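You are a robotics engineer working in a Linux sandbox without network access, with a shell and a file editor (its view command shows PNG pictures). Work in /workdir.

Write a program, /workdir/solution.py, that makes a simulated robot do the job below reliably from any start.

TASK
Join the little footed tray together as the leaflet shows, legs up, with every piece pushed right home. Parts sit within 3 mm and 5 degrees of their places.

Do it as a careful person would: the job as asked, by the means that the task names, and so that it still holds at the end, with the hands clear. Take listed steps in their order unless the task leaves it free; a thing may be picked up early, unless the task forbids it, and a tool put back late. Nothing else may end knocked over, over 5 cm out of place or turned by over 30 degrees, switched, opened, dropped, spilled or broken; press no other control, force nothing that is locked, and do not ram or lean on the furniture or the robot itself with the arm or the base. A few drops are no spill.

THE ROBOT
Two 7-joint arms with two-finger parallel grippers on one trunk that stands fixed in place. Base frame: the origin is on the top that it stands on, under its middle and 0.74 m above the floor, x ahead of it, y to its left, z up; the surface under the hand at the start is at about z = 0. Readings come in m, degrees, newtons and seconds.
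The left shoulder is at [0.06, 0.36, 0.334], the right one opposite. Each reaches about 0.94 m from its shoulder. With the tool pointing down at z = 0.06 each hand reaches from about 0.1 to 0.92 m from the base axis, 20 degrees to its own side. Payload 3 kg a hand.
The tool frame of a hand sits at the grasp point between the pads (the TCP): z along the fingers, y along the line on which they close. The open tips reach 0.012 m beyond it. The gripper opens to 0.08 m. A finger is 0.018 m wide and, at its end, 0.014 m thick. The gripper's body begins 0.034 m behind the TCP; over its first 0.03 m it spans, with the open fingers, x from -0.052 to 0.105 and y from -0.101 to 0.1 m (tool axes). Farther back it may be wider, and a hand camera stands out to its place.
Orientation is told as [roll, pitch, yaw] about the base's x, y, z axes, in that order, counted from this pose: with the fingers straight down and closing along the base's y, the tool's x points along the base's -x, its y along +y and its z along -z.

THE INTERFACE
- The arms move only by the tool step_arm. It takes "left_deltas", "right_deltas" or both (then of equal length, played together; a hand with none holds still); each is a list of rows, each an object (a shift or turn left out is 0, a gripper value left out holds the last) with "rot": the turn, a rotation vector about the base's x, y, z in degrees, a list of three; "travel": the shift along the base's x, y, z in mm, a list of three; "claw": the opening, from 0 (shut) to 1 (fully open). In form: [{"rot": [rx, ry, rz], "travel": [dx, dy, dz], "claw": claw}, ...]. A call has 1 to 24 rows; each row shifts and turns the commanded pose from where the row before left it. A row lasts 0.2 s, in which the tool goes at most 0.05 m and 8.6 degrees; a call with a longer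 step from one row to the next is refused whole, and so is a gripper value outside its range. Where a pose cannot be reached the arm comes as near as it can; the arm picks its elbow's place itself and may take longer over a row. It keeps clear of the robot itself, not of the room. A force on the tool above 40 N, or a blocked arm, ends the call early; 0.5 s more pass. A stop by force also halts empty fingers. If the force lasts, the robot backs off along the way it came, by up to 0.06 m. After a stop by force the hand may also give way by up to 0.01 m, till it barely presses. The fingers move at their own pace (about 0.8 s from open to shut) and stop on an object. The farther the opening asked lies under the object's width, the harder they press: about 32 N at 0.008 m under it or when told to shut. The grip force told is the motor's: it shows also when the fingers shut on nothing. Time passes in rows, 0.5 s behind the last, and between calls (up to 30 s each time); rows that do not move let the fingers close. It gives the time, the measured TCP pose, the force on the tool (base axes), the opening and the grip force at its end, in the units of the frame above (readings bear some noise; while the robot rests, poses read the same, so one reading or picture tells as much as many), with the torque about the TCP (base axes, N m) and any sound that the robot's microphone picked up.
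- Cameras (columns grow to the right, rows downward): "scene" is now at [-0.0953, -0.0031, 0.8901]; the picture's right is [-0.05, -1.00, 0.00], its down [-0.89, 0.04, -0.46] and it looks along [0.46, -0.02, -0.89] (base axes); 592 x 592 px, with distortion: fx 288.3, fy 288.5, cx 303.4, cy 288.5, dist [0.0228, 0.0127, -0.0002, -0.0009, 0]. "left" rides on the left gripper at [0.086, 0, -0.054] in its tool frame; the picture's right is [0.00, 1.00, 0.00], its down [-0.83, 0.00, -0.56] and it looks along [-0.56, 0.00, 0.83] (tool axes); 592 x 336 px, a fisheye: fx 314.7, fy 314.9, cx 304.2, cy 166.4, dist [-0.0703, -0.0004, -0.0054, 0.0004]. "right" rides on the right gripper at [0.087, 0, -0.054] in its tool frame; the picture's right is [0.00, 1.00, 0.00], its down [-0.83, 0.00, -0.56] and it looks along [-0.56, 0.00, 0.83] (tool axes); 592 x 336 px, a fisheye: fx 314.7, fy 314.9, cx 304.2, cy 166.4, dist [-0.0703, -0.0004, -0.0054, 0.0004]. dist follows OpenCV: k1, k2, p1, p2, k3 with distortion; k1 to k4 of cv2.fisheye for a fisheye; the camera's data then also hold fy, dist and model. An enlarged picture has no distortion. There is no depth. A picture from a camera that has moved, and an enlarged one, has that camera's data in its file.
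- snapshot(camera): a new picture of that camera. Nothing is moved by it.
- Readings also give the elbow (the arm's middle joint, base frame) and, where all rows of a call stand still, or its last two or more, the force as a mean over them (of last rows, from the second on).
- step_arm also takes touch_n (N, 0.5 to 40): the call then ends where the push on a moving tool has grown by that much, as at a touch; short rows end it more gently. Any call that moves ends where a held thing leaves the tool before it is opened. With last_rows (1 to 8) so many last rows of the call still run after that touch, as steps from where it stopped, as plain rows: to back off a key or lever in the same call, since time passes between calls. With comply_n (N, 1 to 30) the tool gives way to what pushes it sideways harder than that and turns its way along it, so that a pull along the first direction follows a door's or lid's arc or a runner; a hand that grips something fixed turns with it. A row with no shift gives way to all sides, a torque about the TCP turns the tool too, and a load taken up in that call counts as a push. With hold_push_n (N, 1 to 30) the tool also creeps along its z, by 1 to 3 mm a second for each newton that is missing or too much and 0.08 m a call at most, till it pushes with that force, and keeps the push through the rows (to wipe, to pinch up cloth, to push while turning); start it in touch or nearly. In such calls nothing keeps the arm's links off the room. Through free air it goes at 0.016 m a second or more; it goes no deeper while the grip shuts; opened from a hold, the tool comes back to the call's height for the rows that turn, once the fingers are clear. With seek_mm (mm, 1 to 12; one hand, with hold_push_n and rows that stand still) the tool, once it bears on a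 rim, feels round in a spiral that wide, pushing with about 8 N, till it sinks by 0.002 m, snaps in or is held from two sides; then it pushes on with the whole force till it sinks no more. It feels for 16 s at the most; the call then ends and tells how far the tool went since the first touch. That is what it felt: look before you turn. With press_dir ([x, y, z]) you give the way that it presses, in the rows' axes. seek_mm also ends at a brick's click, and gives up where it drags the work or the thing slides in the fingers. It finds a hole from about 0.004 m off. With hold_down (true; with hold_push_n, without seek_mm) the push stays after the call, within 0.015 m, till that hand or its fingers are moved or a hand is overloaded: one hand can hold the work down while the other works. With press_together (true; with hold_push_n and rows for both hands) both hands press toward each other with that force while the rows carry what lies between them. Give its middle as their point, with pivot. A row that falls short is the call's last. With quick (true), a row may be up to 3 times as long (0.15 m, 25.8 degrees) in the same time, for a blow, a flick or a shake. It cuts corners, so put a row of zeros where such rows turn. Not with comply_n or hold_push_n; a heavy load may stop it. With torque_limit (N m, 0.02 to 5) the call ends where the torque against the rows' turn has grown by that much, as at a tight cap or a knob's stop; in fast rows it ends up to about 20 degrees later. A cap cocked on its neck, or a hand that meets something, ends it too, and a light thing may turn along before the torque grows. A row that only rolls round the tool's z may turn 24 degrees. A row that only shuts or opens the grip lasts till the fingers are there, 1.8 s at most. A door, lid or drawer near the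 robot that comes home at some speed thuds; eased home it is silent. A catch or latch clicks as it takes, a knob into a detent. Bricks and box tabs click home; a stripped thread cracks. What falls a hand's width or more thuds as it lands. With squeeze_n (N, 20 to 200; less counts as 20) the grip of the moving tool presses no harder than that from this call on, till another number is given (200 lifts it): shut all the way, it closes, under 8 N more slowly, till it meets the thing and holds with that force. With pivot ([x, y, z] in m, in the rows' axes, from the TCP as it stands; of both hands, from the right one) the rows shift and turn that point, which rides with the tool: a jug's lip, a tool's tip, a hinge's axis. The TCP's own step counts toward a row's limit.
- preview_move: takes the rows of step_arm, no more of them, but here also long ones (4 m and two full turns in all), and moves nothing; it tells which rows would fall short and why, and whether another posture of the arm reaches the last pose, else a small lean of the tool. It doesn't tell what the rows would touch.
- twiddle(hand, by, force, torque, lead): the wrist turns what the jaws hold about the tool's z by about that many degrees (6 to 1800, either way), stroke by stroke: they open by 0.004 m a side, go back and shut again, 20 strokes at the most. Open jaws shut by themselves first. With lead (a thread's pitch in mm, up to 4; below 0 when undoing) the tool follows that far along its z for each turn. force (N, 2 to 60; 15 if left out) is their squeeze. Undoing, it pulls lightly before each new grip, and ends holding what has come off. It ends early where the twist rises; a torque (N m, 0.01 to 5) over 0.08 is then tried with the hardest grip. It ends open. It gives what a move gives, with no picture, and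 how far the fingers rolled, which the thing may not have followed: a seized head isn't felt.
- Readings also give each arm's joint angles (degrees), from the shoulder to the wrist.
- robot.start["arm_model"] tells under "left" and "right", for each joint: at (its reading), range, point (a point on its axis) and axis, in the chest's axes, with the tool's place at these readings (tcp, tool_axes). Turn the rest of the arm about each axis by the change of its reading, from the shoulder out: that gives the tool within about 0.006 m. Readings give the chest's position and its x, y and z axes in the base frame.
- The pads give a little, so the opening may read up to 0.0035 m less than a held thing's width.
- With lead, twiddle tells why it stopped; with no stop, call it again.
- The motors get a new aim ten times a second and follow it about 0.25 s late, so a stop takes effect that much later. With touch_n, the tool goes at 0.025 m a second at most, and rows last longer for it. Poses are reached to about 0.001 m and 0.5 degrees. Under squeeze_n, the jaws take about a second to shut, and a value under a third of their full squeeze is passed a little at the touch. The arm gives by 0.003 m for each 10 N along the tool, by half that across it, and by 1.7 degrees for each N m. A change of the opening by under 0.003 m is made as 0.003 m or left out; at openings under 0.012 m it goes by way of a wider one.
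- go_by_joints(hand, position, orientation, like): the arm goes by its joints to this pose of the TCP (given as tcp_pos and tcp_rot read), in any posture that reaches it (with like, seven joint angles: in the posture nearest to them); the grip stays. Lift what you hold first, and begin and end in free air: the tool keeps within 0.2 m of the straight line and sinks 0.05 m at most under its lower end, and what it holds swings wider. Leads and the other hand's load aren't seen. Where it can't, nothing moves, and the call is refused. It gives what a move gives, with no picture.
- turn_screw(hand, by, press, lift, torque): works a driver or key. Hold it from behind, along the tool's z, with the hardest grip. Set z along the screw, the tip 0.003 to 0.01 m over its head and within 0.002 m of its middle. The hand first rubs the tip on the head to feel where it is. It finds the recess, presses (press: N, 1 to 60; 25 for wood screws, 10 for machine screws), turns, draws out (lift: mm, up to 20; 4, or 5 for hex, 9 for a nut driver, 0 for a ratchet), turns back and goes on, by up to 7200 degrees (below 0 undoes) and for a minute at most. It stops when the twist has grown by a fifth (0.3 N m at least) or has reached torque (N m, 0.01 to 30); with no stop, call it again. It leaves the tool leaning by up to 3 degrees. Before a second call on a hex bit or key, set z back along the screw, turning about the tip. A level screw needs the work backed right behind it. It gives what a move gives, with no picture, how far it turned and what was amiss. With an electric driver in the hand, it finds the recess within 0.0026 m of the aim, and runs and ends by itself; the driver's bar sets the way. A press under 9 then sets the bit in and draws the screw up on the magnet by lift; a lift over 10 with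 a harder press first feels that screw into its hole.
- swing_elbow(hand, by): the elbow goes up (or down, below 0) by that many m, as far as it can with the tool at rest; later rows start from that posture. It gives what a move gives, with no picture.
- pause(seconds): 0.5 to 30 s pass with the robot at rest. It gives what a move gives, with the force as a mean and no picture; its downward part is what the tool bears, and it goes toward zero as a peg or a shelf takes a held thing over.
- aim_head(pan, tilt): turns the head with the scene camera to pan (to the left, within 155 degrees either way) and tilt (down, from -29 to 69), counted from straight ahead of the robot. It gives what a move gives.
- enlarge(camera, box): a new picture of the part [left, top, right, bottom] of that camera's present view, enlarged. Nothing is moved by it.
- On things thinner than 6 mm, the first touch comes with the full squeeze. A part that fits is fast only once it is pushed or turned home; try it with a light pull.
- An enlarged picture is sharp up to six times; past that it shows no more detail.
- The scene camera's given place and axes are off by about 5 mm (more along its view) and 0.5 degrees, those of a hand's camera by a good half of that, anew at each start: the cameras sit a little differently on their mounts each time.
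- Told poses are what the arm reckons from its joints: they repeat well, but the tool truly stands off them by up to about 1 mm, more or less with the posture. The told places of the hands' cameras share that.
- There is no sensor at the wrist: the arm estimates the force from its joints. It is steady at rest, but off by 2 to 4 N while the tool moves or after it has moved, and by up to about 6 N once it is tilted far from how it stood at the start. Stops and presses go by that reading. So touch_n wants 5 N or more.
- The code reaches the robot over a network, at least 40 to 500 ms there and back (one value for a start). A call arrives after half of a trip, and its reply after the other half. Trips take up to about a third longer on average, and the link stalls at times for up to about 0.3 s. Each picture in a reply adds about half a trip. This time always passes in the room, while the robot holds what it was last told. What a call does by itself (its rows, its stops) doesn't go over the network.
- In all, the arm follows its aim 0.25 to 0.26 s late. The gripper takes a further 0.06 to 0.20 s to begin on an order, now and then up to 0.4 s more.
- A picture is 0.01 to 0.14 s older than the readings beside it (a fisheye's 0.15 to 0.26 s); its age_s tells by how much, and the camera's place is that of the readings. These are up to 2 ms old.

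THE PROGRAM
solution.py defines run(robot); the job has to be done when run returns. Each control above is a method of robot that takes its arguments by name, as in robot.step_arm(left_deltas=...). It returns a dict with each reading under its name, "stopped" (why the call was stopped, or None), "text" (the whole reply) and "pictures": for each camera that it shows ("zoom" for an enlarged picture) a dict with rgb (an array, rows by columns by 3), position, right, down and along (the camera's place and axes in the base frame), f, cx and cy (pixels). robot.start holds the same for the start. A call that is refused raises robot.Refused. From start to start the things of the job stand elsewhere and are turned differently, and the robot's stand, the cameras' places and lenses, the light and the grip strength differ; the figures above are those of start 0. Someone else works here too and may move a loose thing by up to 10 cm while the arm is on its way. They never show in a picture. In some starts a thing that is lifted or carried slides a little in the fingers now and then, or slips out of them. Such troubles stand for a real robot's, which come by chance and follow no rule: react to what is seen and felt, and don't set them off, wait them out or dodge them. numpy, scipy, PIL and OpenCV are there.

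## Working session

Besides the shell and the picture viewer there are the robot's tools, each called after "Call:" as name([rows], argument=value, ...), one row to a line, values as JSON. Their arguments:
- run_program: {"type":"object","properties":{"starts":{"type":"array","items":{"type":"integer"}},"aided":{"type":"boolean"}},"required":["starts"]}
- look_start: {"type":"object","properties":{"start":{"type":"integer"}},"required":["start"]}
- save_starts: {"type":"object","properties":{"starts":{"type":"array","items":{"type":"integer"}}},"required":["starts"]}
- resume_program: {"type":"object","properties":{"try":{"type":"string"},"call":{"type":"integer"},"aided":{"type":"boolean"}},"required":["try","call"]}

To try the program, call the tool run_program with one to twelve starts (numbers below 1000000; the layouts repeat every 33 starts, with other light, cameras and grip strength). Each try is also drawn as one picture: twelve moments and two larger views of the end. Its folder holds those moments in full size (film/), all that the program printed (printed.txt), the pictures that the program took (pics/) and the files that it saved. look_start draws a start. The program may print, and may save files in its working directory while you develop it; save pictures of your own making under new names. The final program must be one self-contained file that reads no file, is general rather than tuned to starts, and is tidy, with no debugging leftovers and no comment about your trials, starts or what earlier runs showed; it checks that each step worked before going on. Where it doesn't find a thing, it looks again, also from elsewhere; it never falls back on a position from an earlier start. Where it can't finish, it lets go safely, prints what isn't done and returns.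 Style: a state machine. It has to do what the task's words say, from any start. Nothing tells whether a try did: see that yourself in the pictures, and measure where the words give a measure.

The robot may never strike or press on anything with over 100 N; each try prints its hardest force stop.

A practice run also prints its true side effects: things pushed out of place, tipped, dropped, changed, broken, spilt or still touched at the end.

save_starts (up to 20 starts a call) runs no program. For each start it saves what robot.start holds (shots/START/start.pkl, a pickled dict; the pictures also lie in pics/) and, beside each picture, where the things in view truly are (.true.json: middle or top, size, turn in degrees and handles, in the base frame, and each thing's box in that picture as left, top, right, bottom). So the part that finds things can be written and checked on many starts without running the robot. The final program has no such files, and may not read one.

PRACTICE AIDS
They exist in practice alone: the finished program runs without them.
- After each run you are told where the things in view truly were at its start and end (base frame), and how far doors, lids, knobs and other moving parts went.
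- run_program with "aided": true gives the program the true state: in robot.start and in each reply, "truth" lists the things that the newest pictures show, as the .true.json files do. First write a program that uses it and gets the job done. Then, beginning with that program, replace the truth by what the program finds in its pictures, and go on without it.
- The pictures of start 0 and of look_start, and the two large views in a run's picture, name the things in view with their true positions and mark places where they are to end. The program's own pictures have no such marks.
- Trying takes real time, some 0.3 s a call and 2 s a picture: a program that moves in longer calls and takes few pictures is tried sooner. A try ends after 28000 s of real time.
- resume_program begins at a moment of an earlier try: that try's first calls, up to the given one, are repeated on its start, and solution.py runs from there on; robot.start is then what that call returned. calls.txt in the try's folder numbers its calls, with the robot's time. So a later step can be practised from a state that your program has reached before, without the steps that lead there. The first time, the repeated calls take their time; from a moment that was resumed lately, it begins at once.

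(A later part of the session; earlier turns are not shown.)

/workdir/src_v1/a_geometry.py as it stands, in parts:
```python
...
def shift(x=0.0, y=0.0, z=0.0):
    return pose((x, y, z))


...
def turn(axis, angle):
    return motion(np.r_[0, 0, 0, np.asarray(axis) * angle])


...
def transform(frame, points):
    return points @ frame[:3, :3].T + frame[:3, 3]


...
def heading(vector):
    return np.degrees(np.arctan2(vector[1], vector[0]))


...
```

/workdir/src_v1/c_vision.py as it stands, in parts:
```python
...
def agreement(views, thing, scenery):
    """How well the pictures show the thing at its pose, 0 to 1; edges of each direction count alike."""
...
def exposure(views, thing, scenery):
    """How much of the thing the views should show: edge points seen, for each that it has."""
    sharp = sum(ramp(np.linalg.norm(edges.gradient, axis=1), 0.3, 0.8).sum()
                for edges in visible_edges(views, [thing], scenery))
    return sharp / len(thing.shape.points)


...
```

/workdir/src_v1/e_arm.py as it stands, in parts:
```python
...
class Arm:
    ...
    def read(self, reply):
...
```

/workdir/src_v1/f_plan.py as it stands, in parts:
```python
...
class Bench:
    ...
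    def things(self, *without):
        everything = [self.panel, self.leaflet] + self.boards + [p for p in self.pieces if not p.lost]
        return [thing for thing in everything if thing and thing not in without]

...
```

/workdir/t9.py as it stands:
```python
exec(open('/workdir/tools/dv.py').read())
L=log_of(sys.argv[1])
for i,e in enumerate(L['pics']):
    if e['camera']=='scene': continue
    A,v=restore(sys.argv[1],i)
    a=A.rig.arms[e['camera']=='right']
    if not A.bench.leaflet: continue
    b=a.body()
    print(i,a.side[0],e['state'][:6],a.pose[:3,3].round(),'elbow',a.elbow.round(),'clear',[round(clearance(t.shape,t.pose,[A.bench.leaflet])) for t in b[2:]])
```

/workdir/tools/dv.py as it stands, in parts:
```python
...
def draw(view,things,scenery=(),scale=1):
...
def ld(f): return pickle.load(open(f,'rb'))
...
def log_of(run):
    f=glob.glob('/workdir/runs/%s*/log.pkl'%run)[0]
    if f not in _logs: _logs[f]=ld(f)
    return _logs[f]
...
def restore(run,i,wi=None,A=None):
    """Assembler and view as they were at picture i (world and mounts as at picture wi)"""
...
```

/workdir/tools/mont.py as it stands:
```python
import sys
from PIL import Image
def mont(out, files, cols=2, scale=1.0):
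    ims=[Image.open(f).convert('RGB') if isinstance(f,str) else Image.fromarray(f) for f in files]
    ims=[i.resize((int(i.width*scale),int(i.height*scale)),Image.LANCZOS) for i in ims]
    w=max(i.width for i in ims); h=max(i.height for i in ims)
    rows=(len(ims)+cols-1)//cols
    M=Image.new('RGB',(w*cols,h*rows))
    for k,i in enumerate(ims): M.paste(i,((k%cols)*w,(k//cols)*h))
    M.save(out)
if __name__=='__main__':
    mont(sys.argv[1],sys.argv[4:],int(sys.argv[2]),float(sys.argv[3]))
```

```bash
cd /workdir && f(){ grep -v -E '^\[(choose|grasp|carry|release)|sd (5|3).0' | cut -c1-175; }; echo START3; grep -B6 -A14 'left the tool; the' runs/016_start3/log.txt | f | head -70; echo START4; grep -E 'hunt|mounts|leaflet' runs/016_start4/log.txt; grep -E 'approach|track panel.*sd 5' runs/016_start4/log.txt | tail -12
```

```text
START3
    l [557.9 312.7 155.3] [  0.    0.1 -88.2] F[-0.7  2.1 -0.9] gap 27.9 
    l [557.3 312.6  33.5] [  0.    0.1 -88.2] F[-0.4 -0.4  0.9] gap 27.9 
    l [557.3 312.6  33.2] [  0.    0.2 -88.2] F[-0.1  0.4  0.9] gap 8.0 
    l [556.9 312.7  53.2] [  0.    0.1 -88.2] F[-0.7  1.3 -1.8] gap 8.0 
    l [533.3 135.7 180.6] [  0.2   0.3 -88.2] F[ 0.4  2.6 -0.2] gap 0.0 heard: thud | stopped in row 12 (left hand): the held thing left the tool; the commanded pose is now th
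Setback: the left arm was stopped: stopped in row 12 (left hand): the held thing left the tool; the commanded pose is now the measured one.
[recover] t=102 cpu=16 
    l [533.  135.4 230.4] [  0.2   0.1 -88.2] F[ 0.5  0.2 -3.1] gap 0.0 
[search] t=105 cpu=16 
   pic 9 left
   pic 10 left
   pic 11 left
   track panel q 0.77 [-0.2 -0.5  0.1  0.  -0.   0. ] sd 0.8
   track short apron q 0.73 [-0.   0.6  0.2 -0.   0.2 -0. ] sd 0.8
   track leg q 0.69 [ 0.1  0.5  0.3 -0.5  0.1 -0.1] sd 0.8
   track stretcher q 0.81 [-0.1  0.5 -0.  -0.1  0.1  0. ] sd 0.8
--
    r [ 523.9 -438.3  173.7] [-0.1  0.  -2.7] F[-1.1  0.6  0.1] gap 36.5 
    r [ 523.7 -438.2  103.6] [-0.1  0.  -2.7] F[-0.6  1.1  0.8] gap 36.5 
    r [ 523.4 -438.2  103. ] [-0.1  0.  -2.7] F[0.1 1.9 1.9] gap 16.0 
    r [ 523.7 -437.9  123.2] [-0.1  0.1 -2.7] F[ 1.5  1.7 -0.8] gap 16.0 
    r [ 529.1 -406.6  180. ] [-0.3 -0.2 -2.2] F[ 0.5 -0.5  0.8] gap 0.0 stopped in row 4 (right hand): the held thing left the tool; the commanded pose is now the measured one
Setback: the right arm was stopped: stopped in row 4 (right hand): the held thing left the tool; the commanded pose is now the measured one.
[recover] t=516 cpu=29 
    r [ 529.1 -406.1  230. ] [-0.2 -0.2 -2.2] F[0.2 2.2 0.1] gap 0.0 
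[search] t=519 cpu=29 
   pic 50 right
   pic 51 right
   pic 52 right
   track short apron q 0.80 [ 0.3 -1.6  0.9 -0.4 -0.   0.1] sd 0.8
   misfit short apron xy 1.9 z 0.9..1.0
   track stretcher q 0.65 [ 0.9  0.3  0.3  0.  -0.   0. ] sd 0.8
   track foot runner q 0.78 [ 1.  -0.3  0.1 -0.2 -0.1 -0. ] sd 0.8
   hunt leg q 0.69 [ 461.  -423.2   38. ] [  0.8  -0.1 177.3] 2.6s
START4
   hunt panel q 0.78 [540.2  62.2   9.9] [  -0.     0.1 -174.3] 1.0s
   hunt board q 0.79 [ 572.3 -217.3   62.5] [-0.  -0.3 91.5] 3.4s
   hunt board q 0.75 [569.6 390.5  64.1] [-0.1 -0.3 83.3] 2.9s
   hunt leaflet q 0.58 [226.3  78.2 131.1] [ 0.  -0.1 96.8] 1.1s
   mounts [[2.14, -0.69, 5.83, -0.05, 0.09, 0.17], [3.21, -1.3, -1.81, 0.25, -0.09, 0.22], [-3.94, -1.09, -4.81, -0.17, 0.31, -0.01]]
   track leaflet q 0.59 [-2.4 -0.6 -0.4  0.1  0.   0.5] sd 6.0
   hunt foot runner q 0.83 [ 418.3 -186.4   15.7] [177.9   5.1 110.9] 4.5s
   hunt foot runner q 0.72 [435.6 437.7  19.4] [-27.4   0.   83.2] 2.6s
   track panel q 0.44 [-0.8 -1.3  0.6  0.   0.1 -0.2] sd 5.0
   track panel q 0.44 [-0.6 -1.1  0.5 -0.   0.1 -0.2] sd 5.0
   track panel q 0.48 [ 0.7 -0.4 -0.  -0.1 -0.2  0.2] sd 5.0
[approach] t=575 cpu=27 right foot runner cost 0.00 open 42 place 0
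   track panel q 0.61 [ 2.6  2.3 -1.4  0.1  0.1  0.2] sd 5.0
   track panel q 0.65 [ 0.  -0.   0.2  0.  -0.   0.1] sd 5.0
[approach] t=626 cpu=28 left foot runner cost 0.32 open 42 place 0
[approach] t=635 cpu=28 left foot runner cost 0.25 open 42 place 0
   track panel q 0.36 [-2.9 -0.4 -1.2 -0.1  0.1  0.2] sd 5.0
   track panel q 0.37 [-3.1 -0.5 -1.3 -0.1  0.1  0.2] sd 5.0
   track panel q 0.37 [-3.3 -0.9 -1.5 -0.1  0.1  0.1] sd 5.0
   track panel q 0.36 [-3.4 -0.9 -1.5 -0.1  0.2  0.1] sd 5.0
```

View /workdir/runs/016_start4/film.png

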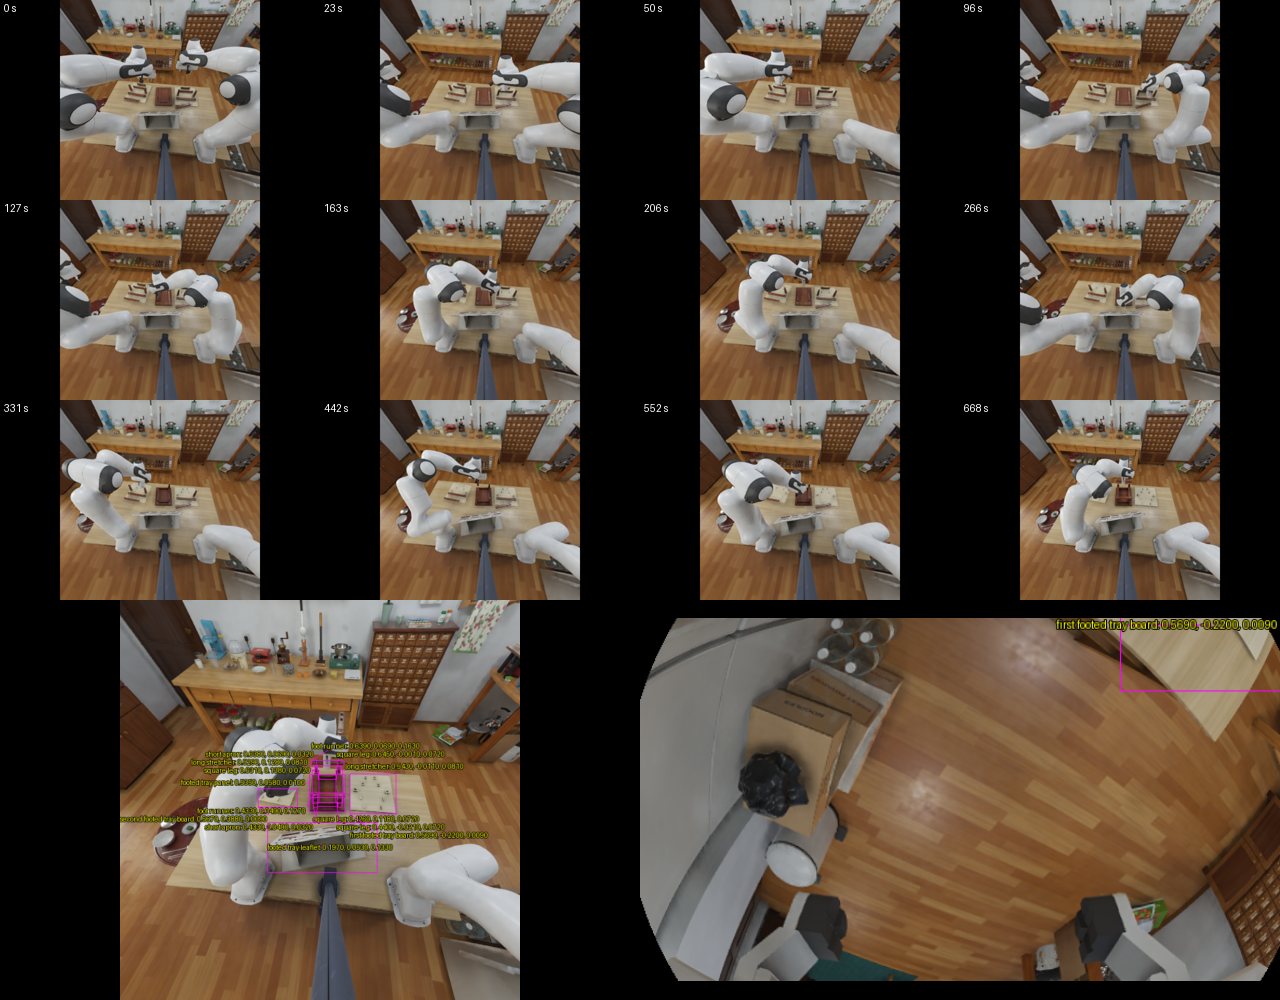

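```bash
cd /workdir && python t9.py 016_start4 | sed -n '12,50p'; grep -E '^\[(approach|line_up)|heard' runs/016_start4/log.txt | sed -n '8,22p' | cut -c1-150; ls runs/016_start4/film; python - <<'E'
exec(open('/workdir/tools/dv.py').read())
from PIL import Image
fs=sorted(glob.glob('runs/016_start4/film/*'))
ims=[cv2.resize(np.array(Image.open(f).convert('RGB'))[130:480,100:450],None,fx=1.4,fy=1.4) for f in fs[6:12]]
mont('view/a.png',ims,3,1)
E
```

```text
16 l releas [506. -15. 114.] elbow [197. 204. 586.] clear [98, 31, 100]
18 l approa [679. 377. 155.] elbow [268. 351. 585.] clear [100, 36, 100]
19 l line_u [638.  69. 155.] elbow [258. 251. 569.] clear [100, 28, 100]
21 l releas [638.  71. 114.] elbow [272. 244. 554.] clear [100, 27, 100]
23 r approa [ 681. -218.  155.] elbow [ 265. -270.  571.] clear [100, 100, 100]
24 r line_u [434.  46. 155.] elbow [ 162. -229.  615.] clear [66, 100, 100]
26 r releas [434.  47. 115.] elbow [ 175. -209.  600.] clear [52, 100, 100]
28 r approa [ 568. -119.  173.] elbow [ 188. -252.  614.] clear [100, 100, 100]
29 r line_u [645.  -1. 155.] elbow [ 244. -181.  536.] clear [100, 100, 100]
31 r releas [646.  -1. 186.] elbow [ 240. -190.  547.] clear [100, 100, 100]
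33 l approa [557. 288. 174.] elbow [176. 330. 638.] clear [100, 28, 100]
34 l line_u [426. 119. 155.] elbow [129. 314. 650.] clear [67, 23, 100]
36 l releas [425. 116. 186.] elbow [112. 332. 655.] clear [80, 20, 100]
38 r approa [ 572. -320.  174.] elbow [ 197. -474.  608.] clear [100, 100, 100]
39 r line_u [439. -22. 155.] elbow [ 241. -364.  606.] clear [64, 100, 100]
41 r releas [440. -19. 186.] elbow [ 259. -405.  589.] clear [77, 100, 100]
43 l approa [581. 488. 174.] elbow [162. 548. 581.] clear [100, 38, 100]
44 l line_u [632. 139. 155.] elbow [319. 466. 502.] clear [100, 47, 100]
45 l line_u [632. 138. 155.] elbow [301. 418. 547.] clear [100, 43, 100]
47 l releas [632. 137. 185.] elbow [295. 429. 550.] clear [100, 44, 100]
49 r approa [ 514. -261.  155.] elbow [ 214. -616.  465.] clear [100, 100, 100]
50 r line_u [582.  -9. 160.] elbow [ 368. -434.  414.] clear [100, 100, 100]
52 r releas [583.  -7. 160.] elbow [ 369. -432.  411.] clear [100, 100, 100]
54 l approa [507. 356. 155.] elbow [150. 349. 648.] clear [100, 26, 100]
55 l line_u [489. 125. 161.] elbow [149. 279. 638.] clear [100, 28, 100]
56 l line_u [489. 125. 160.] elbow [149. 279. 638.] clear [100, 28, 100]
58 l releas [488. 124. 162.] elbow [149. 283. 639.] clear [100, 27, 100]
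60 r approa [ 415. -192.  156.] elbow [ 205. -598.  504.] clear [57, 100, 67]
61 r line_u [433.  44. 174.] elbow [ 333. -419.  503.] clear [72, 100, 100]
63 r releas [434.  38. 220.] elbow [ 318. -430.  522.] clear [100, 100, 100]
65 l approa [391. 448. 156.] elbow [ 12. 468. 638.] clear [71, 55, 100]
66 l approa [401. 446. 155.] elbow [ 19. 474. 637.] clear [82, 55, 100]
67 l line_u [638.  73. 169.] elbow [227. 203. 566.] clear [100, 29, 100]
68 l line_u [638.  73. 169.] elbow [227. 203. 566.] clear [100, 29, 100]
69 l line_u [638.  73. 170.] elbow [227. 203. 567.] clear [100, 29, 100]
70 l line_u [638.  73. 170.] elbow [227. 203. 567.] clear [100, 29, 100]
[line_up] t=257 cpu=19 
[approach] t=280 cpu=20 right leg cost 0.00 open 36 place 1
[line_up] t=298 cpu=20 
[approach] t=326 cpu=21 left leg cost 0.00 open 36 place 2
[line_up] t=346 cpu=21 
[approach] t=370 cpu=22 right leg cost 0.00 open 36 place 3
[line_up] t=390 cpu=22 
[approach] t=415 cpu=23 left leg cost 0.00 open 36 place 0
[line_up] t=435 cpu=23 
[line_up] t=444 cpu=24 
[approach] t=470 cpu=25 right stretcher cost 0.00 open 47 place 1
[line_up] t=493 cpu=25 
[approach] t=524 cpu=26 left stretcher cost 0.00 open 47 place 0
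[line_up] t=544 cpu=26 
[line_up] t=547 cpu=26 
00_0s.png
01_23s.png
02_50s.png
03_96s.png
04_127s.png
05_163s.png
06_206s.png
07_266s.png
08_331s.png
09_442s.png
10_552s.png
11_668s.png
```

View /workdir/view/a.png

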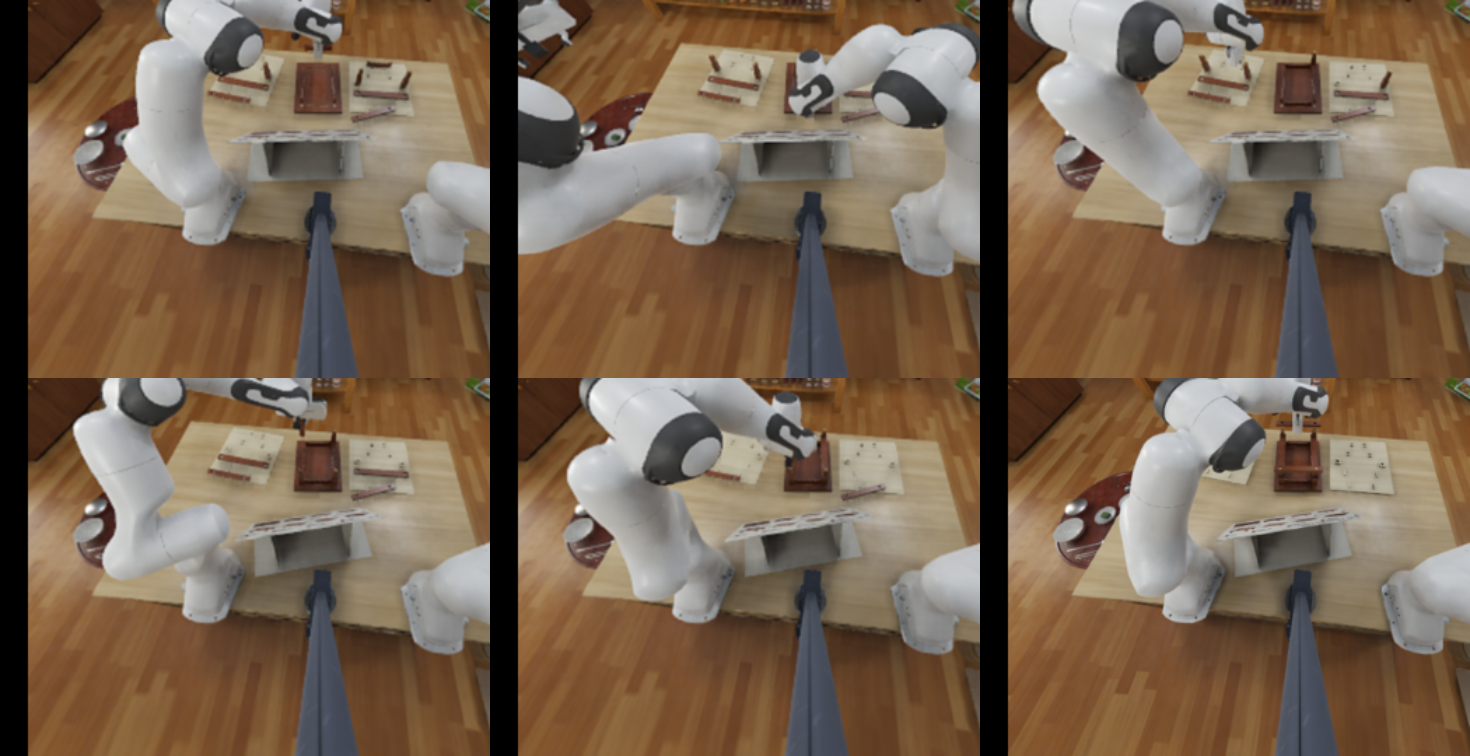

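```bash
cd /workdir && python - <<'E'
exec(open('/workdir/tools/dv.py').read())
for i in range(28,50):
    A,v=restore('016_start4',i); L=A.bench.leaflet
    ex=exposure([v],L,A.bench.things())
    if ex>0.03: print(i,log_of('016_start4')['pics'][i]['camera'],'exposure %.2f agree %.2f'%(ex,agreement([v],L,A.bench.things())))
E
awk '$2>=326 && $2<=445' runs/016_start4/calls.txt | grep -v -E 'preview|pause' | tr '\n' ';' | sed 's/ s step_arm//g' | cut -c1-1500; echo; sed -n '/approach\] t=326/,/line_up\] t=444/p' runs/016_start4/log.txt | grep -E '^\[|^    [lr]|pic' | cut -c1-100 | grep -v -E 'choose|grasp|carry' | head -60
```

```text
33 left exposure 0.18 agree 0.19
38 right exposure 0.27 agree 0.36
43 left exposure 0.20 agree 0.36
44 left exposure 0.14 agree 0.09
49 right exposure 0.31 agree 0.08
169 331.2;171 332.7 s snapshot;172 334.7;173 338.3;174 339.9;175 341.4;177 346.2;179 347.8 s snapshot;180 348.4 s enlarge;181 350.0;182 352.3;183 353.6;184 355.7;185 357.2;186 358.4;187 359.7;188 361.9;189 363.4;191 364.9 s snapshot;192 365.4 s enlarge;193 370.4;195 375.8;197 377.2 s snapshot;198 378.8;199 382.4;200 383.9;201 385.5;203 389.9;205 391.4 s snapshot;206 391.9 s enlarge;207 393.5;208 395.7;209 397.0;210 399.1;211 400.7;212 401.9;213 403.4;214 405.6;215 407.2;217 408.6 s snapshot;218 409.1 s enlarge;219 415.0;221 420.4;223 421.8 s snapshot;224 423.4;225 426.9;226 428.4;227 430.0;229 434.6;231 436.1 s snapshot;233 442.2;234 443.8;

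[approach] t=326 cpu=21 left leg cost 0.00 open 36 place 2
   pic 33 left
    l [556.9 288.5 173.4] [ -0.4  -0.7 -96.7] F[ 0.9 -1.5 -0.9] gap 35.9 
    l [557.  288.6 103.5] [ -0.4  -0.7 -96.6] F[-2.2 -0.1  0.8] gap 35.9 
    l [557.  288.4 103.6] [ -0.4  -0.7 -96.7] F[-2.1 -0.2  1. ] gap 15.9 
    l [556.7 288.3 122.8] [ -0.4  -0.7 -96.7] F[-1.3 -1.4 -0.3] gap 15.9 
[line_up] t=346 cpu=21 
   pic 34 left
   pic 35 scene
[insert] t=347 cpu=22 
    l [423.2 119.3 154.9] [ 0.2 -0.3  5.3] F[-0.6 -0.8 -0.1] gap 15.9 
    l [422.4 119.7 117.8] [ 0.2 -0.3  5.3] F[-1.1 -0.2 -0.9] gap 15.9 
    l [425.3 117.4 118. ] [ 0.2 -0.3  5.3] F[-2.2 -0.6 -0.3] gap 15.9 
    l [425.4 117.5 105.8] [ 0.2 -0.3  5.3] F[-2.6  0.2 -0.4] gap 15.9 
    l [425.6 117.  105.7] [ 0.3 -0.4  5.4] F[-2.5  1.6  8.4] gap 15.9 
[release] t=357 cpu=22 
    l [425.4 117.3 141.2] [ 0.3 -0.4  5.3] F[-1.9 -0.5 -1.5] gap 30.0 
   pic 36 left
   pic 37 scene
[approach] t=370 cpu=22 right leg cost 0.00 open 36 place 3
   pic 38 right
    r [ 572.4 -319.6  173.9] [ 0.2  0.2 91.2] F[ 1.  -1.4  0.6] gap 35.9 
    r [ 572.5 -318.9  103.4] [ 0.3  0.2 91.2] F[0.6 0.  0.3] gap 35.9 
    r [ 572.5 -319.   103.5] [ 0.2  0.2 91.2] F[ 0.5 -0.2  0.6] gap 15.9 
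    r [ 572.4 -319.   123.8] [ 0.3  0.2 91.2] F[0.2 0.1 0.2] gap 15.9 
[line_up] t=390 cpu=22 
   pic 39 right
   pic 40 scene
[insert] t=391 cpu=23 
    r [436.8 -23.4 154.8] [-0.2  0.4  5.4] F[ 0.2 -1.1  0.7] gap 15.9 
    r [436.7 -23.4 118.8] [-0.2  0.5  5.4] F[0.1 0.5 0.6] gap 15.9 
    r [439.1 -20.9 118.7] [-0.2  0.4  5.4] F[0.  0.6 0.4] gap 15.9 
    r [439.2 -20.4 106.4] [-0.3  0.3  5.4] F[ 1.1 -0.3  0.4] gap 15.9 
    r [439.5 -20.4 105.5] [-0.3  0.4  5.4] F[-1.  -1.4  6.3] gap 15.9 
[release] t=401 cpu=23 
    r [439.2 -20.4 140.2] [-0.3  0.4  5.4] F[-1.  -0.9  0.2] gap 30.0 
   pic 41 right
   pic 42 scene
[approach] t=415 cpu=23 left leg cost 0.00 open 36 place 0
   pic 43 left
    l [581.1 486.6 174.4] [ -0.3  -0.1 -97.2] F[-1.2 -0.7 -1. ] gap 36.2 
    l [580.7 486.4 103.6] [ -0.3  -0.2 -97.2] F[-0.8  1.2 -1.3] gap 36.2 
    l [580.7 486.5 103.7] [ -0.3  -0.1 -97.2] F[-1.   1.4 -1. ] gap 15.9 
    l [580.5 486.5 123.9] [ -0.3  -0.2 -97.2] F[-1.5 -0.9 -2.6] gap 15.9 
    l [632.1 138.5 154.8] [  -0.1   -0.2 -174.5] F[-1.4 -0.7 -1. ] gap 15.9 the left upper arm leant
[line_up] t=435 cpu=23 
   pic 44 left
[recover] t=436 cpu=24 
    l [631.7 138.4 180. ] [ 0.1 -0.  -2.2] F[-2.6 -0.4 -2.7] gap 15.9 the left upper arm leant on so
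[line_up] t=444 cpu=24 
```

```bash
cd /workdir && grep -h -o -E 'gap [0-9.]+ .+' runs/01[56]*/log.txt | sed -E 's/^gap [0-9.]+ //; s/row [0-9]+/row N/' | sort | uniq -c | sort -rn | cut -c1-260; grep -n leant runs/01[56]*/log.txt | cut -c1-260; python - <<'E'
import pickle
s=pickle.load(open('shots/0/start.pkl','rb')); import json
print(json.dumps(s['arm_model']['left'])[:1800])
E
```

```text
     23 stopped in row N (right hand): the force on the tool changed by as much as was asked; the commanded pose now lies on the row's line, as far along as the tool got
      3 stopped in row N (left hand): the force on the tool changed by as much as was asked; the commanded pose now lies on the row's line, as far along as the tool got
      2 the left upper arm leant on something, up to 5 N
      1 stopped in row N (right hand): the held thing left the tool; the commanded pose is now the measured one
      1 heard: thud | stopped in row N (left hand): the held thing left the tool; the commanded pose is now the measured one
runs/016_start4/log.txt:297:    l [632.1 138.5 154.8] [  -0.1   -0.2 -174.5] F[-1.4 -0.7 -1. ] gap 15.9 the left upper arm leant on something, up to 5 N
runs/016_start4/log.txt:305:    l [631.7 138.4 180. ] [ 0.1 -0.  -2.2] F[-2.6 -0.4 -2.7] gap 15.9 the left upper arm leant on something, up to 5 N
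{"at": [17.11, 6.04, 5.47, 120.26, -0.69, 53.73, 22.96], "range": [[-164.0, 164.0], [-99.0, 99.0], [-164.0, 164.0], [6.0, 174.0], [-164.0, 164.0], [-33.0, 179.0], [-209.0, 119.0]], "point": [[0.06, 0.36, 0.0], [0.06, 0.36, 0.0], [0.0918, 0.3502, 0.3143], [0.1675, 0.3187, 0.3056], [0.4979, 0.1797, 0.145], [0.4979, 0.1797, 0.145], [0.5789, 0.1454, 0.038]], "axis": [[0.0, 0.0, -1.0], [0.2942, 0.9557, 0.0], [-0.1005, 0.0309, -0.9945], [0.3835, 0.9235, -0.01], [-0.7423, 0.3147, 0.5915], [0.3901, 0.9208, -0.0003], [0.0001, 0.0003, 1.0]], "slides": [false, false, false, false, false, false, false], "tcp": [0.5789, 0.1453, -0.062], "tool_axes": [[-1.0, 0.0001, 0.0001], [0.0001, 1.0, -0.0003], [-0.0001, -0.0003, -1.0]]}
```

```bash
cd /workdir && ls shots/0 shots/0/pics; python - <<'E'
exec(open('/workdir/tools/dv.py').read())
for n in range(35):
    s=ld(f'shots/{n}/start.pkl'); T=None
    for f in glob.glob(f'shots/{n}/pics/*.true.json'):
        j=json.load(open(f)); 
        for t in (j if isinstance(j,list) else j.get('things',[])):
            if 'leaflet' in t['name']: T=t
    if n==0: print(T)
    if T is None: print(n,'none'); continue
    m=np.array(T.get('middle'))*1000; P=shift(m[0],m[1])@turn(Z,T['turn'] if 'turn' in T else T['turn_deg'])
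    top=transform(P,np.c_[np.linspace(-210,210,85),np.full(85,55),np.full(85,263)])
    out=[]
    for h in('left','right'):
        sh=(np.array(s['chest position'])+s['arm_model'][h]['point'][0])*1000
        d=top[:,:2]-sh[:2]; k=np.linalg.norm(d,axis=1).argmin(); out.append('%s d %.0f bearing %.0f'%(h[0],np.linalg.norm(d[k]),heading(d[k])))
    print(n,m.round(),np.round(s['chest position'],3),*out)
E
```

```text
shots/0:
pics
start.pkl

shots/0/pics:
000_left.json
000_left.png
000_left.true.json
000_right.json
000_right.png
000_right.true.json
000_scene.json
000_scene.png
000_scene.true.json
{'name': 'footed tray leaflet', 'centre': [0.192, 0.046, 0.133], 'size': [0.42, 0.193, 0.265], 'yaw': 95.0, 'tilt': 0, 'foot_top_z': [0.0, 0.265], 'box': [74, -109, 113, -83]}Traceback (most recent call last):
  File "<stdin>", line 10, in <module>
TypeError: unsupported operand type(s) for *: 'NoneType' and 'int'
```

```bash
cd /workdir && python - <<'E'
exec(open('/workdir/tools/dv.py').read())
for n in range(35):
    s=ld(f'shots/{n}/start.pkl'); T=None
    for f in glob.glob(f'shots/{n}/pics/*.true.json'):
        j=json.load(open(f)); 
        for t in (j if isinstance(j,list) else j.get('things',[])):
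            if 'leaflet' in t['name']: T=t
    if T is None: print(n,'none',end='; '); continue
    m=np.array(T['centre'])*1000; P=shift(m[0],m[1])@turn(Z,T['yaw'])
    top=transform(P,np.c_[np.linspace(-210,210,85),np.full(85,55),np.full(85,263)])
    out=[]
    for h in('left','right'):
        sh=(np.array(s['chest position'])+s['arm_model'][h]['point'][0])*1000
        d=top[:,:2]-sh[:2]; k=np.linalg.norm(d,axis=1).argmin()
        if np.linalg.norm(d[k])<190: out.append('%s d %.0f b %.0f'%(h[0],np.linalg.norm(d[k]),heading(d[k])))
    print(n,m[:2].round(),T['yaw'],sh.round(),*out,end='\n')
E
cat > solution.py <<'E'
import numpy as np, pickle
from scipy.spatial.transform import Rotation as R
def run(robot):
    s=robot.start; out=[]
    def say(r): print(np.round(r['left_tcp_pos'],3),r['left_tcp_rot'][2],r['left_joint angles'],[l for l in r['text'].split('\n') if 'lean' in l])
    say(s)
    def pic(): out.append((r['left_joint angles'],robot.enlarge(camera='scene',box=[120,230,330,440])['pictures']['zoom']))
    r=robot.step_arm(left_deltas=[dict(travel=[0,0,28])]*2); say(r); pic()
    for k in range(6):
        r=robot.step_arm(left_deltas=[dict(travel=[51/24,-348/24,0],rot=[0,0,-77/24])]*4); say(r); pic()
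    for by in (0.2,-0.1):
        r=robot.swing_elbow(hand='left',by=by); say(r); print(r['text'][-300:]); pic()
    pickle.dump(out,open('o.pkl','wb'))
E
```

```text
0 [192.  46.] 95.0 [  60. -360.  334.] l d 124 b -62
1 none; 2 [240. 131.] 95.0 [  60. -360.  334.] l d 109 b -13
3 [192. -39.] 89.0 [  60. -360.  334.] r d 134 b 57
4 [223.  78.] 98.0 [  60. -360.  334.] l d 114 b -46
5 [219.  68.] 79.0 [  60. -360.  334.] l d 163 b -27
6 [223.  57.] 84.0 [  60. -360.  334.] l d 157 b -34
7 [209.  53.] 81.0 [  60. -360.  334.] l d 157 b -36
8 none; 9 [220.  24.] 79.0 [  60. -360.  334.] l d 189 b -39
10 none; 11 [216.  54.] 77.0 [  60. -360.  334.] l d 174 b -31
12 [241. -12.] 73.0 [  60. -360.  334.] r d 176 b 68
13 [243.  42.] 88.0 [  60. -360.  334.] l d 172 b -38
14 [332. 389.] 49.0 [  60. -360.  334.] l d 131 b -41
15 [203.  65.] 103.0 [  60. -360.  334.] l d 111 b -68
16 none; 17 [201.  -6.] 87.0 [  60. -360.  334.] l d 182 b -58 r d 165 b 63
18 none; 19 [242.  65.] 96.0 [  60. -360.  334.] l d 140 b -41
20 none; 21 [329. 373.] 49.0 [  60. -360.  334.] l d 139 b -40
22 [224.   1.] 97.0 [  60. -360.  334.] l d 178 b -62
23 [335. 371.] 46.0 [  60. -360.  334.] l d 135 b -44
24 none; 25 none; 26 [209.  73.] 92.0 [  60. -360.  334.] l d 117 b -42
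27 none; 28 none; 29 none; 30 none; 31 [223.  10.] 76.0 [  60. -360.  334.] r d 189 b 72
32 [212.  64.] 83.0 [  60. -360.  334.] l d 147 b -33
33 [192.  46.] 95.0 [  60. -360.  334.] l d 124 b -62
34 [259. -26.] 87.0 [  60. -360.  334.] r d 184 b 44
```

Call:
resume_program(try="016_start4", call=227)

```text
start 4: the program ran to its end; ended at 447 s after 18 calls; force stops 0; side effects: sb leg3 is still touched; picture: runs/017_start4/film.png
truly, at the start (base frame, m): footed tray panel middle [0.536, 0.058, 0.01], turned -174.0 degrees; square leg middle [0.568, -0.12, 0.07], turned 91.0 degrees; square leg middle [0.557, 0.288, 0.07], turned 83.0 degrees; square leg middle [0.573, -0.319, 0.07], turned 91.0 degrees; square leg middle [0.581, 0.487, 0.07], turned 83.0 degrees; long apron middle [0.624, -0.218, 0.028], turned 91.0 degrees; short apron middle [0.681, -0.217, 0.028], turned 91.0 degrees; long stretcher middle [0.514, -0.221, 0.022], turned 91.0 degrees; foot runner middle [0.419, -0.186, 0.016], turned -69.0 degrees; long apron middle [0.621, 0.381, 0.028], turned 83.0 degrees; short apron middle [0.678, 0.375, 0.028], turned 83.0 degrees; long stretcher middle [0.512, 0.395, 0.022], turned 83.0 degrees; foot runner middle [0.436, 0.437, 0.019], turned -97.0 degrees; first footed tray board middle [0.569, -0.22, 0.009], turned 91.0 degrees; footed tray leaflet middle [0.223, 0.078, 0.133], turned 98.0 degrees; second footed tray board middle [0.567, 0.388, 0.009], turned 83.0 degrees
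truly, at the end (base frame, m): footed tray panel middle [0.535, 0.058, 0.01], turned -175.0 degrees; square leg middle [0.644, -0.001, 0.072], turned 96.0 degrees; square leg middle [0.426, 0.118, 0.072], turned -175.0 degrees; square leg middle [0.439, -0.021, 0.072], turned 5.0 degrees; square leg middle [0.631, 0.139, 0.146], turned 6.0 degrees; long apron middle [0.529, 0.128, 0.032], turned 5.0 degrees; short apron middle [0.433, 0.049, 0.032], turned 96.0 degrees; long stretcher middle [0.514, -0.221, 0.022], turned 91.0 degrees; foot runner middle [0.419, -0.186, 0.016], turned -69.0 degrees; long apron middle [0.542, -0.011, 0.032], turned -175.0 degrees; short apron middle [0.638, 0.069, 0.032], turned 95.0 degrees; long stretcher middle [0.512, 0.395, 0.022], turned 83.0 degrees; foot runner middle [0.436, 0.437, 0.019], turned -97.0 degrees; second footed tray board middle [0.567, 0.388, 0.009], turned 83.0 degrees; first footed tray board middle [0.569, -0.22, 0.009], turned 91.0 degrees
[0.581 0.487 0.124] -97.2 [103.1, -38.0, -117.0, 126.7, -49.5, 46.3, -77.9] []
[0.581 0.487 0.18 ] -97.2 [96.0, -33.9, -107.5, 126.6, -42.9, 51.4, -81.6] []
[0.59  0.428 0.18 ] -110.2 [100.9, -35.5, -106.0, 126.9, -44.6, 52.1, -87.3] []
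[0.598 0.371 0.18 ] -122.9 [106.9, -38.0, -105.1, 125.8, -46.9, 54.1, -92.5] []
[0.606 0.312 0.18 ] -135.8 [114.7, -40.2, -105.9, 123.5, -48.8, 55.5, -98.3] []
[0.614 0.254 0.18 ] -148.5 [122.9, -43.6, -106.5, 119.8, -51.0, 58.4, -104.6] ['the left upper arm leant on something, up to 4 N']
[0.623 0.197 0.18 ] -161.5 [131.2, -47.6, -107.2, 114.8, -53.1, 61.4, -112.1] ['the left upper arm leant on something, up to 4 N']
[0.631 0.139 0.18 ] -174.1 [140.4, -50.7, -108.8, 109.0, -54.8, 64.1, -119.9] []
[0.632 0.139 0.18 ] -174.5 [159.4, -30.0, -134.8, 111.3, -27.4, 50.5, -135.5] ['the left upper arm leant on something, up to 12 N']
ip_force: 0.1
right_joint angles: [25.3, -59.9, -56.0, 125.6, -46.1, 95.9, 40.5]
right_elbow: [-0.137, -0.5289, 0.532]
the left upper arm leant on something, up to 12 N
chest position: [-0.0, -0.0001, 0.3342]
chest axes: [[1.0, 0.0, 0.0], [0.0, 1.0, 0.0], [0.0, 0.0, 1.0]]
head pan, tilt: [6.0, 55.8]
[0.631 0.139 0.18 ] -174.4 [138.0, -58.9, -102.8, 107.8, -62.3, 70.7, -117.1] ['the left upper arm leant on something, up to 7 N']
ce: 0.2
right_joint angles: [25.3, -59.9, -56.0, 125.6, -46.0, 95.9, 40.5]
right_elbow: [-0.137, -0.5289, 0.532]
the left upper arm leant on something, up to 7 N
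chest position: [-0.0, -0.0001, 0.3342]
chest axes: [[1.0, 0.0001, 0.0], [-0.0001, 1.0, 0.0], [0.0, 0.0, 1.0]]
head pan, tilt: [6.0, 55.8]
```

```bash
cd /workdir
python - <<'E'
exec(open('/workdir/tools/dv.py').read())
s=ld('shots/0/start.pkl'); print(s['arm_model']['right']['axis'],s['arm_model']['right']['at'],s['arm_model']['right']['range'])
ims=[]
for run,i in (('016_start1',31),('016_start1',32),('016_start4',67),('016_start4',55)):
    A,v=restore(run,i,i+1 if run[-1]=='1' and i==31 else i)
    im=draw(v,A.bench.things(),scale=1.25 if v.valid.shape[1]>600 else .9); ims.append(im[:540])
mont('view/a.png',ims,2,1)
E
grep mounts runs/016*/log.txt
```

```text
[[0.0, 0.0, 1.0], [-0.0217, 0.9998, 0.0], [-0.3266, -0.0071, 0.9451], [-0.0984, 0.9948, -0.0265], [0.869, 0.0729, -0.4895], [-0.0835, 0.9965, 0.0001], [0.0004, 0.0001, -1.0]] [1.25, -19.07, 4.66, 138.33, 1.75, 60.67, 4.81] [[-164.0, 164.0], [-99.0, 99.0], [-164.0, 164.0], [6.0, 174.0], [-164.0, 164.0], [-33.0, 179.0], [-209.0, 119.0]]
runs/016_start1/log.txt:   mounts [[-0.26, 0.83, -3.33, 0.15, -0.21, -0.06], [0.97, -0.51, -3.19, -0.16, 0.01, 0.06], [0.99, -1.47, -2.08, -0.08, -0.16, 0.23]]
runs/016_start2/log.txt:   mounts [[2.55, 1.12, -3.75, 0.27, -0.25, -0.07], [1.8, -2.06, -6.33, 0.04, -0.13, 0.21], [1.88, 0.47, 0.7, -0.16, -0.16, 0.22]]
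runs/016_start3/log.txt:   mounts [[0.6, -0.29, -1.83, 0.41, 0.1, -0.13], [-1.01, 1.76, 0.48, -0.08, -0.04, 0.41], [0.14, -3.7, -3.35, -0.55, 0.66, 0.04]]
runs/016_start4/log.txt:   mounts [[2.14, -0.69, 5.83, -0.05, 0.09, 0.17], [3.21, -1.3, -1.81, 0.25, -0.09, 0.22], [-3.94, -1.09, -4.81, -0.17, 0.31, -0.01]]
```

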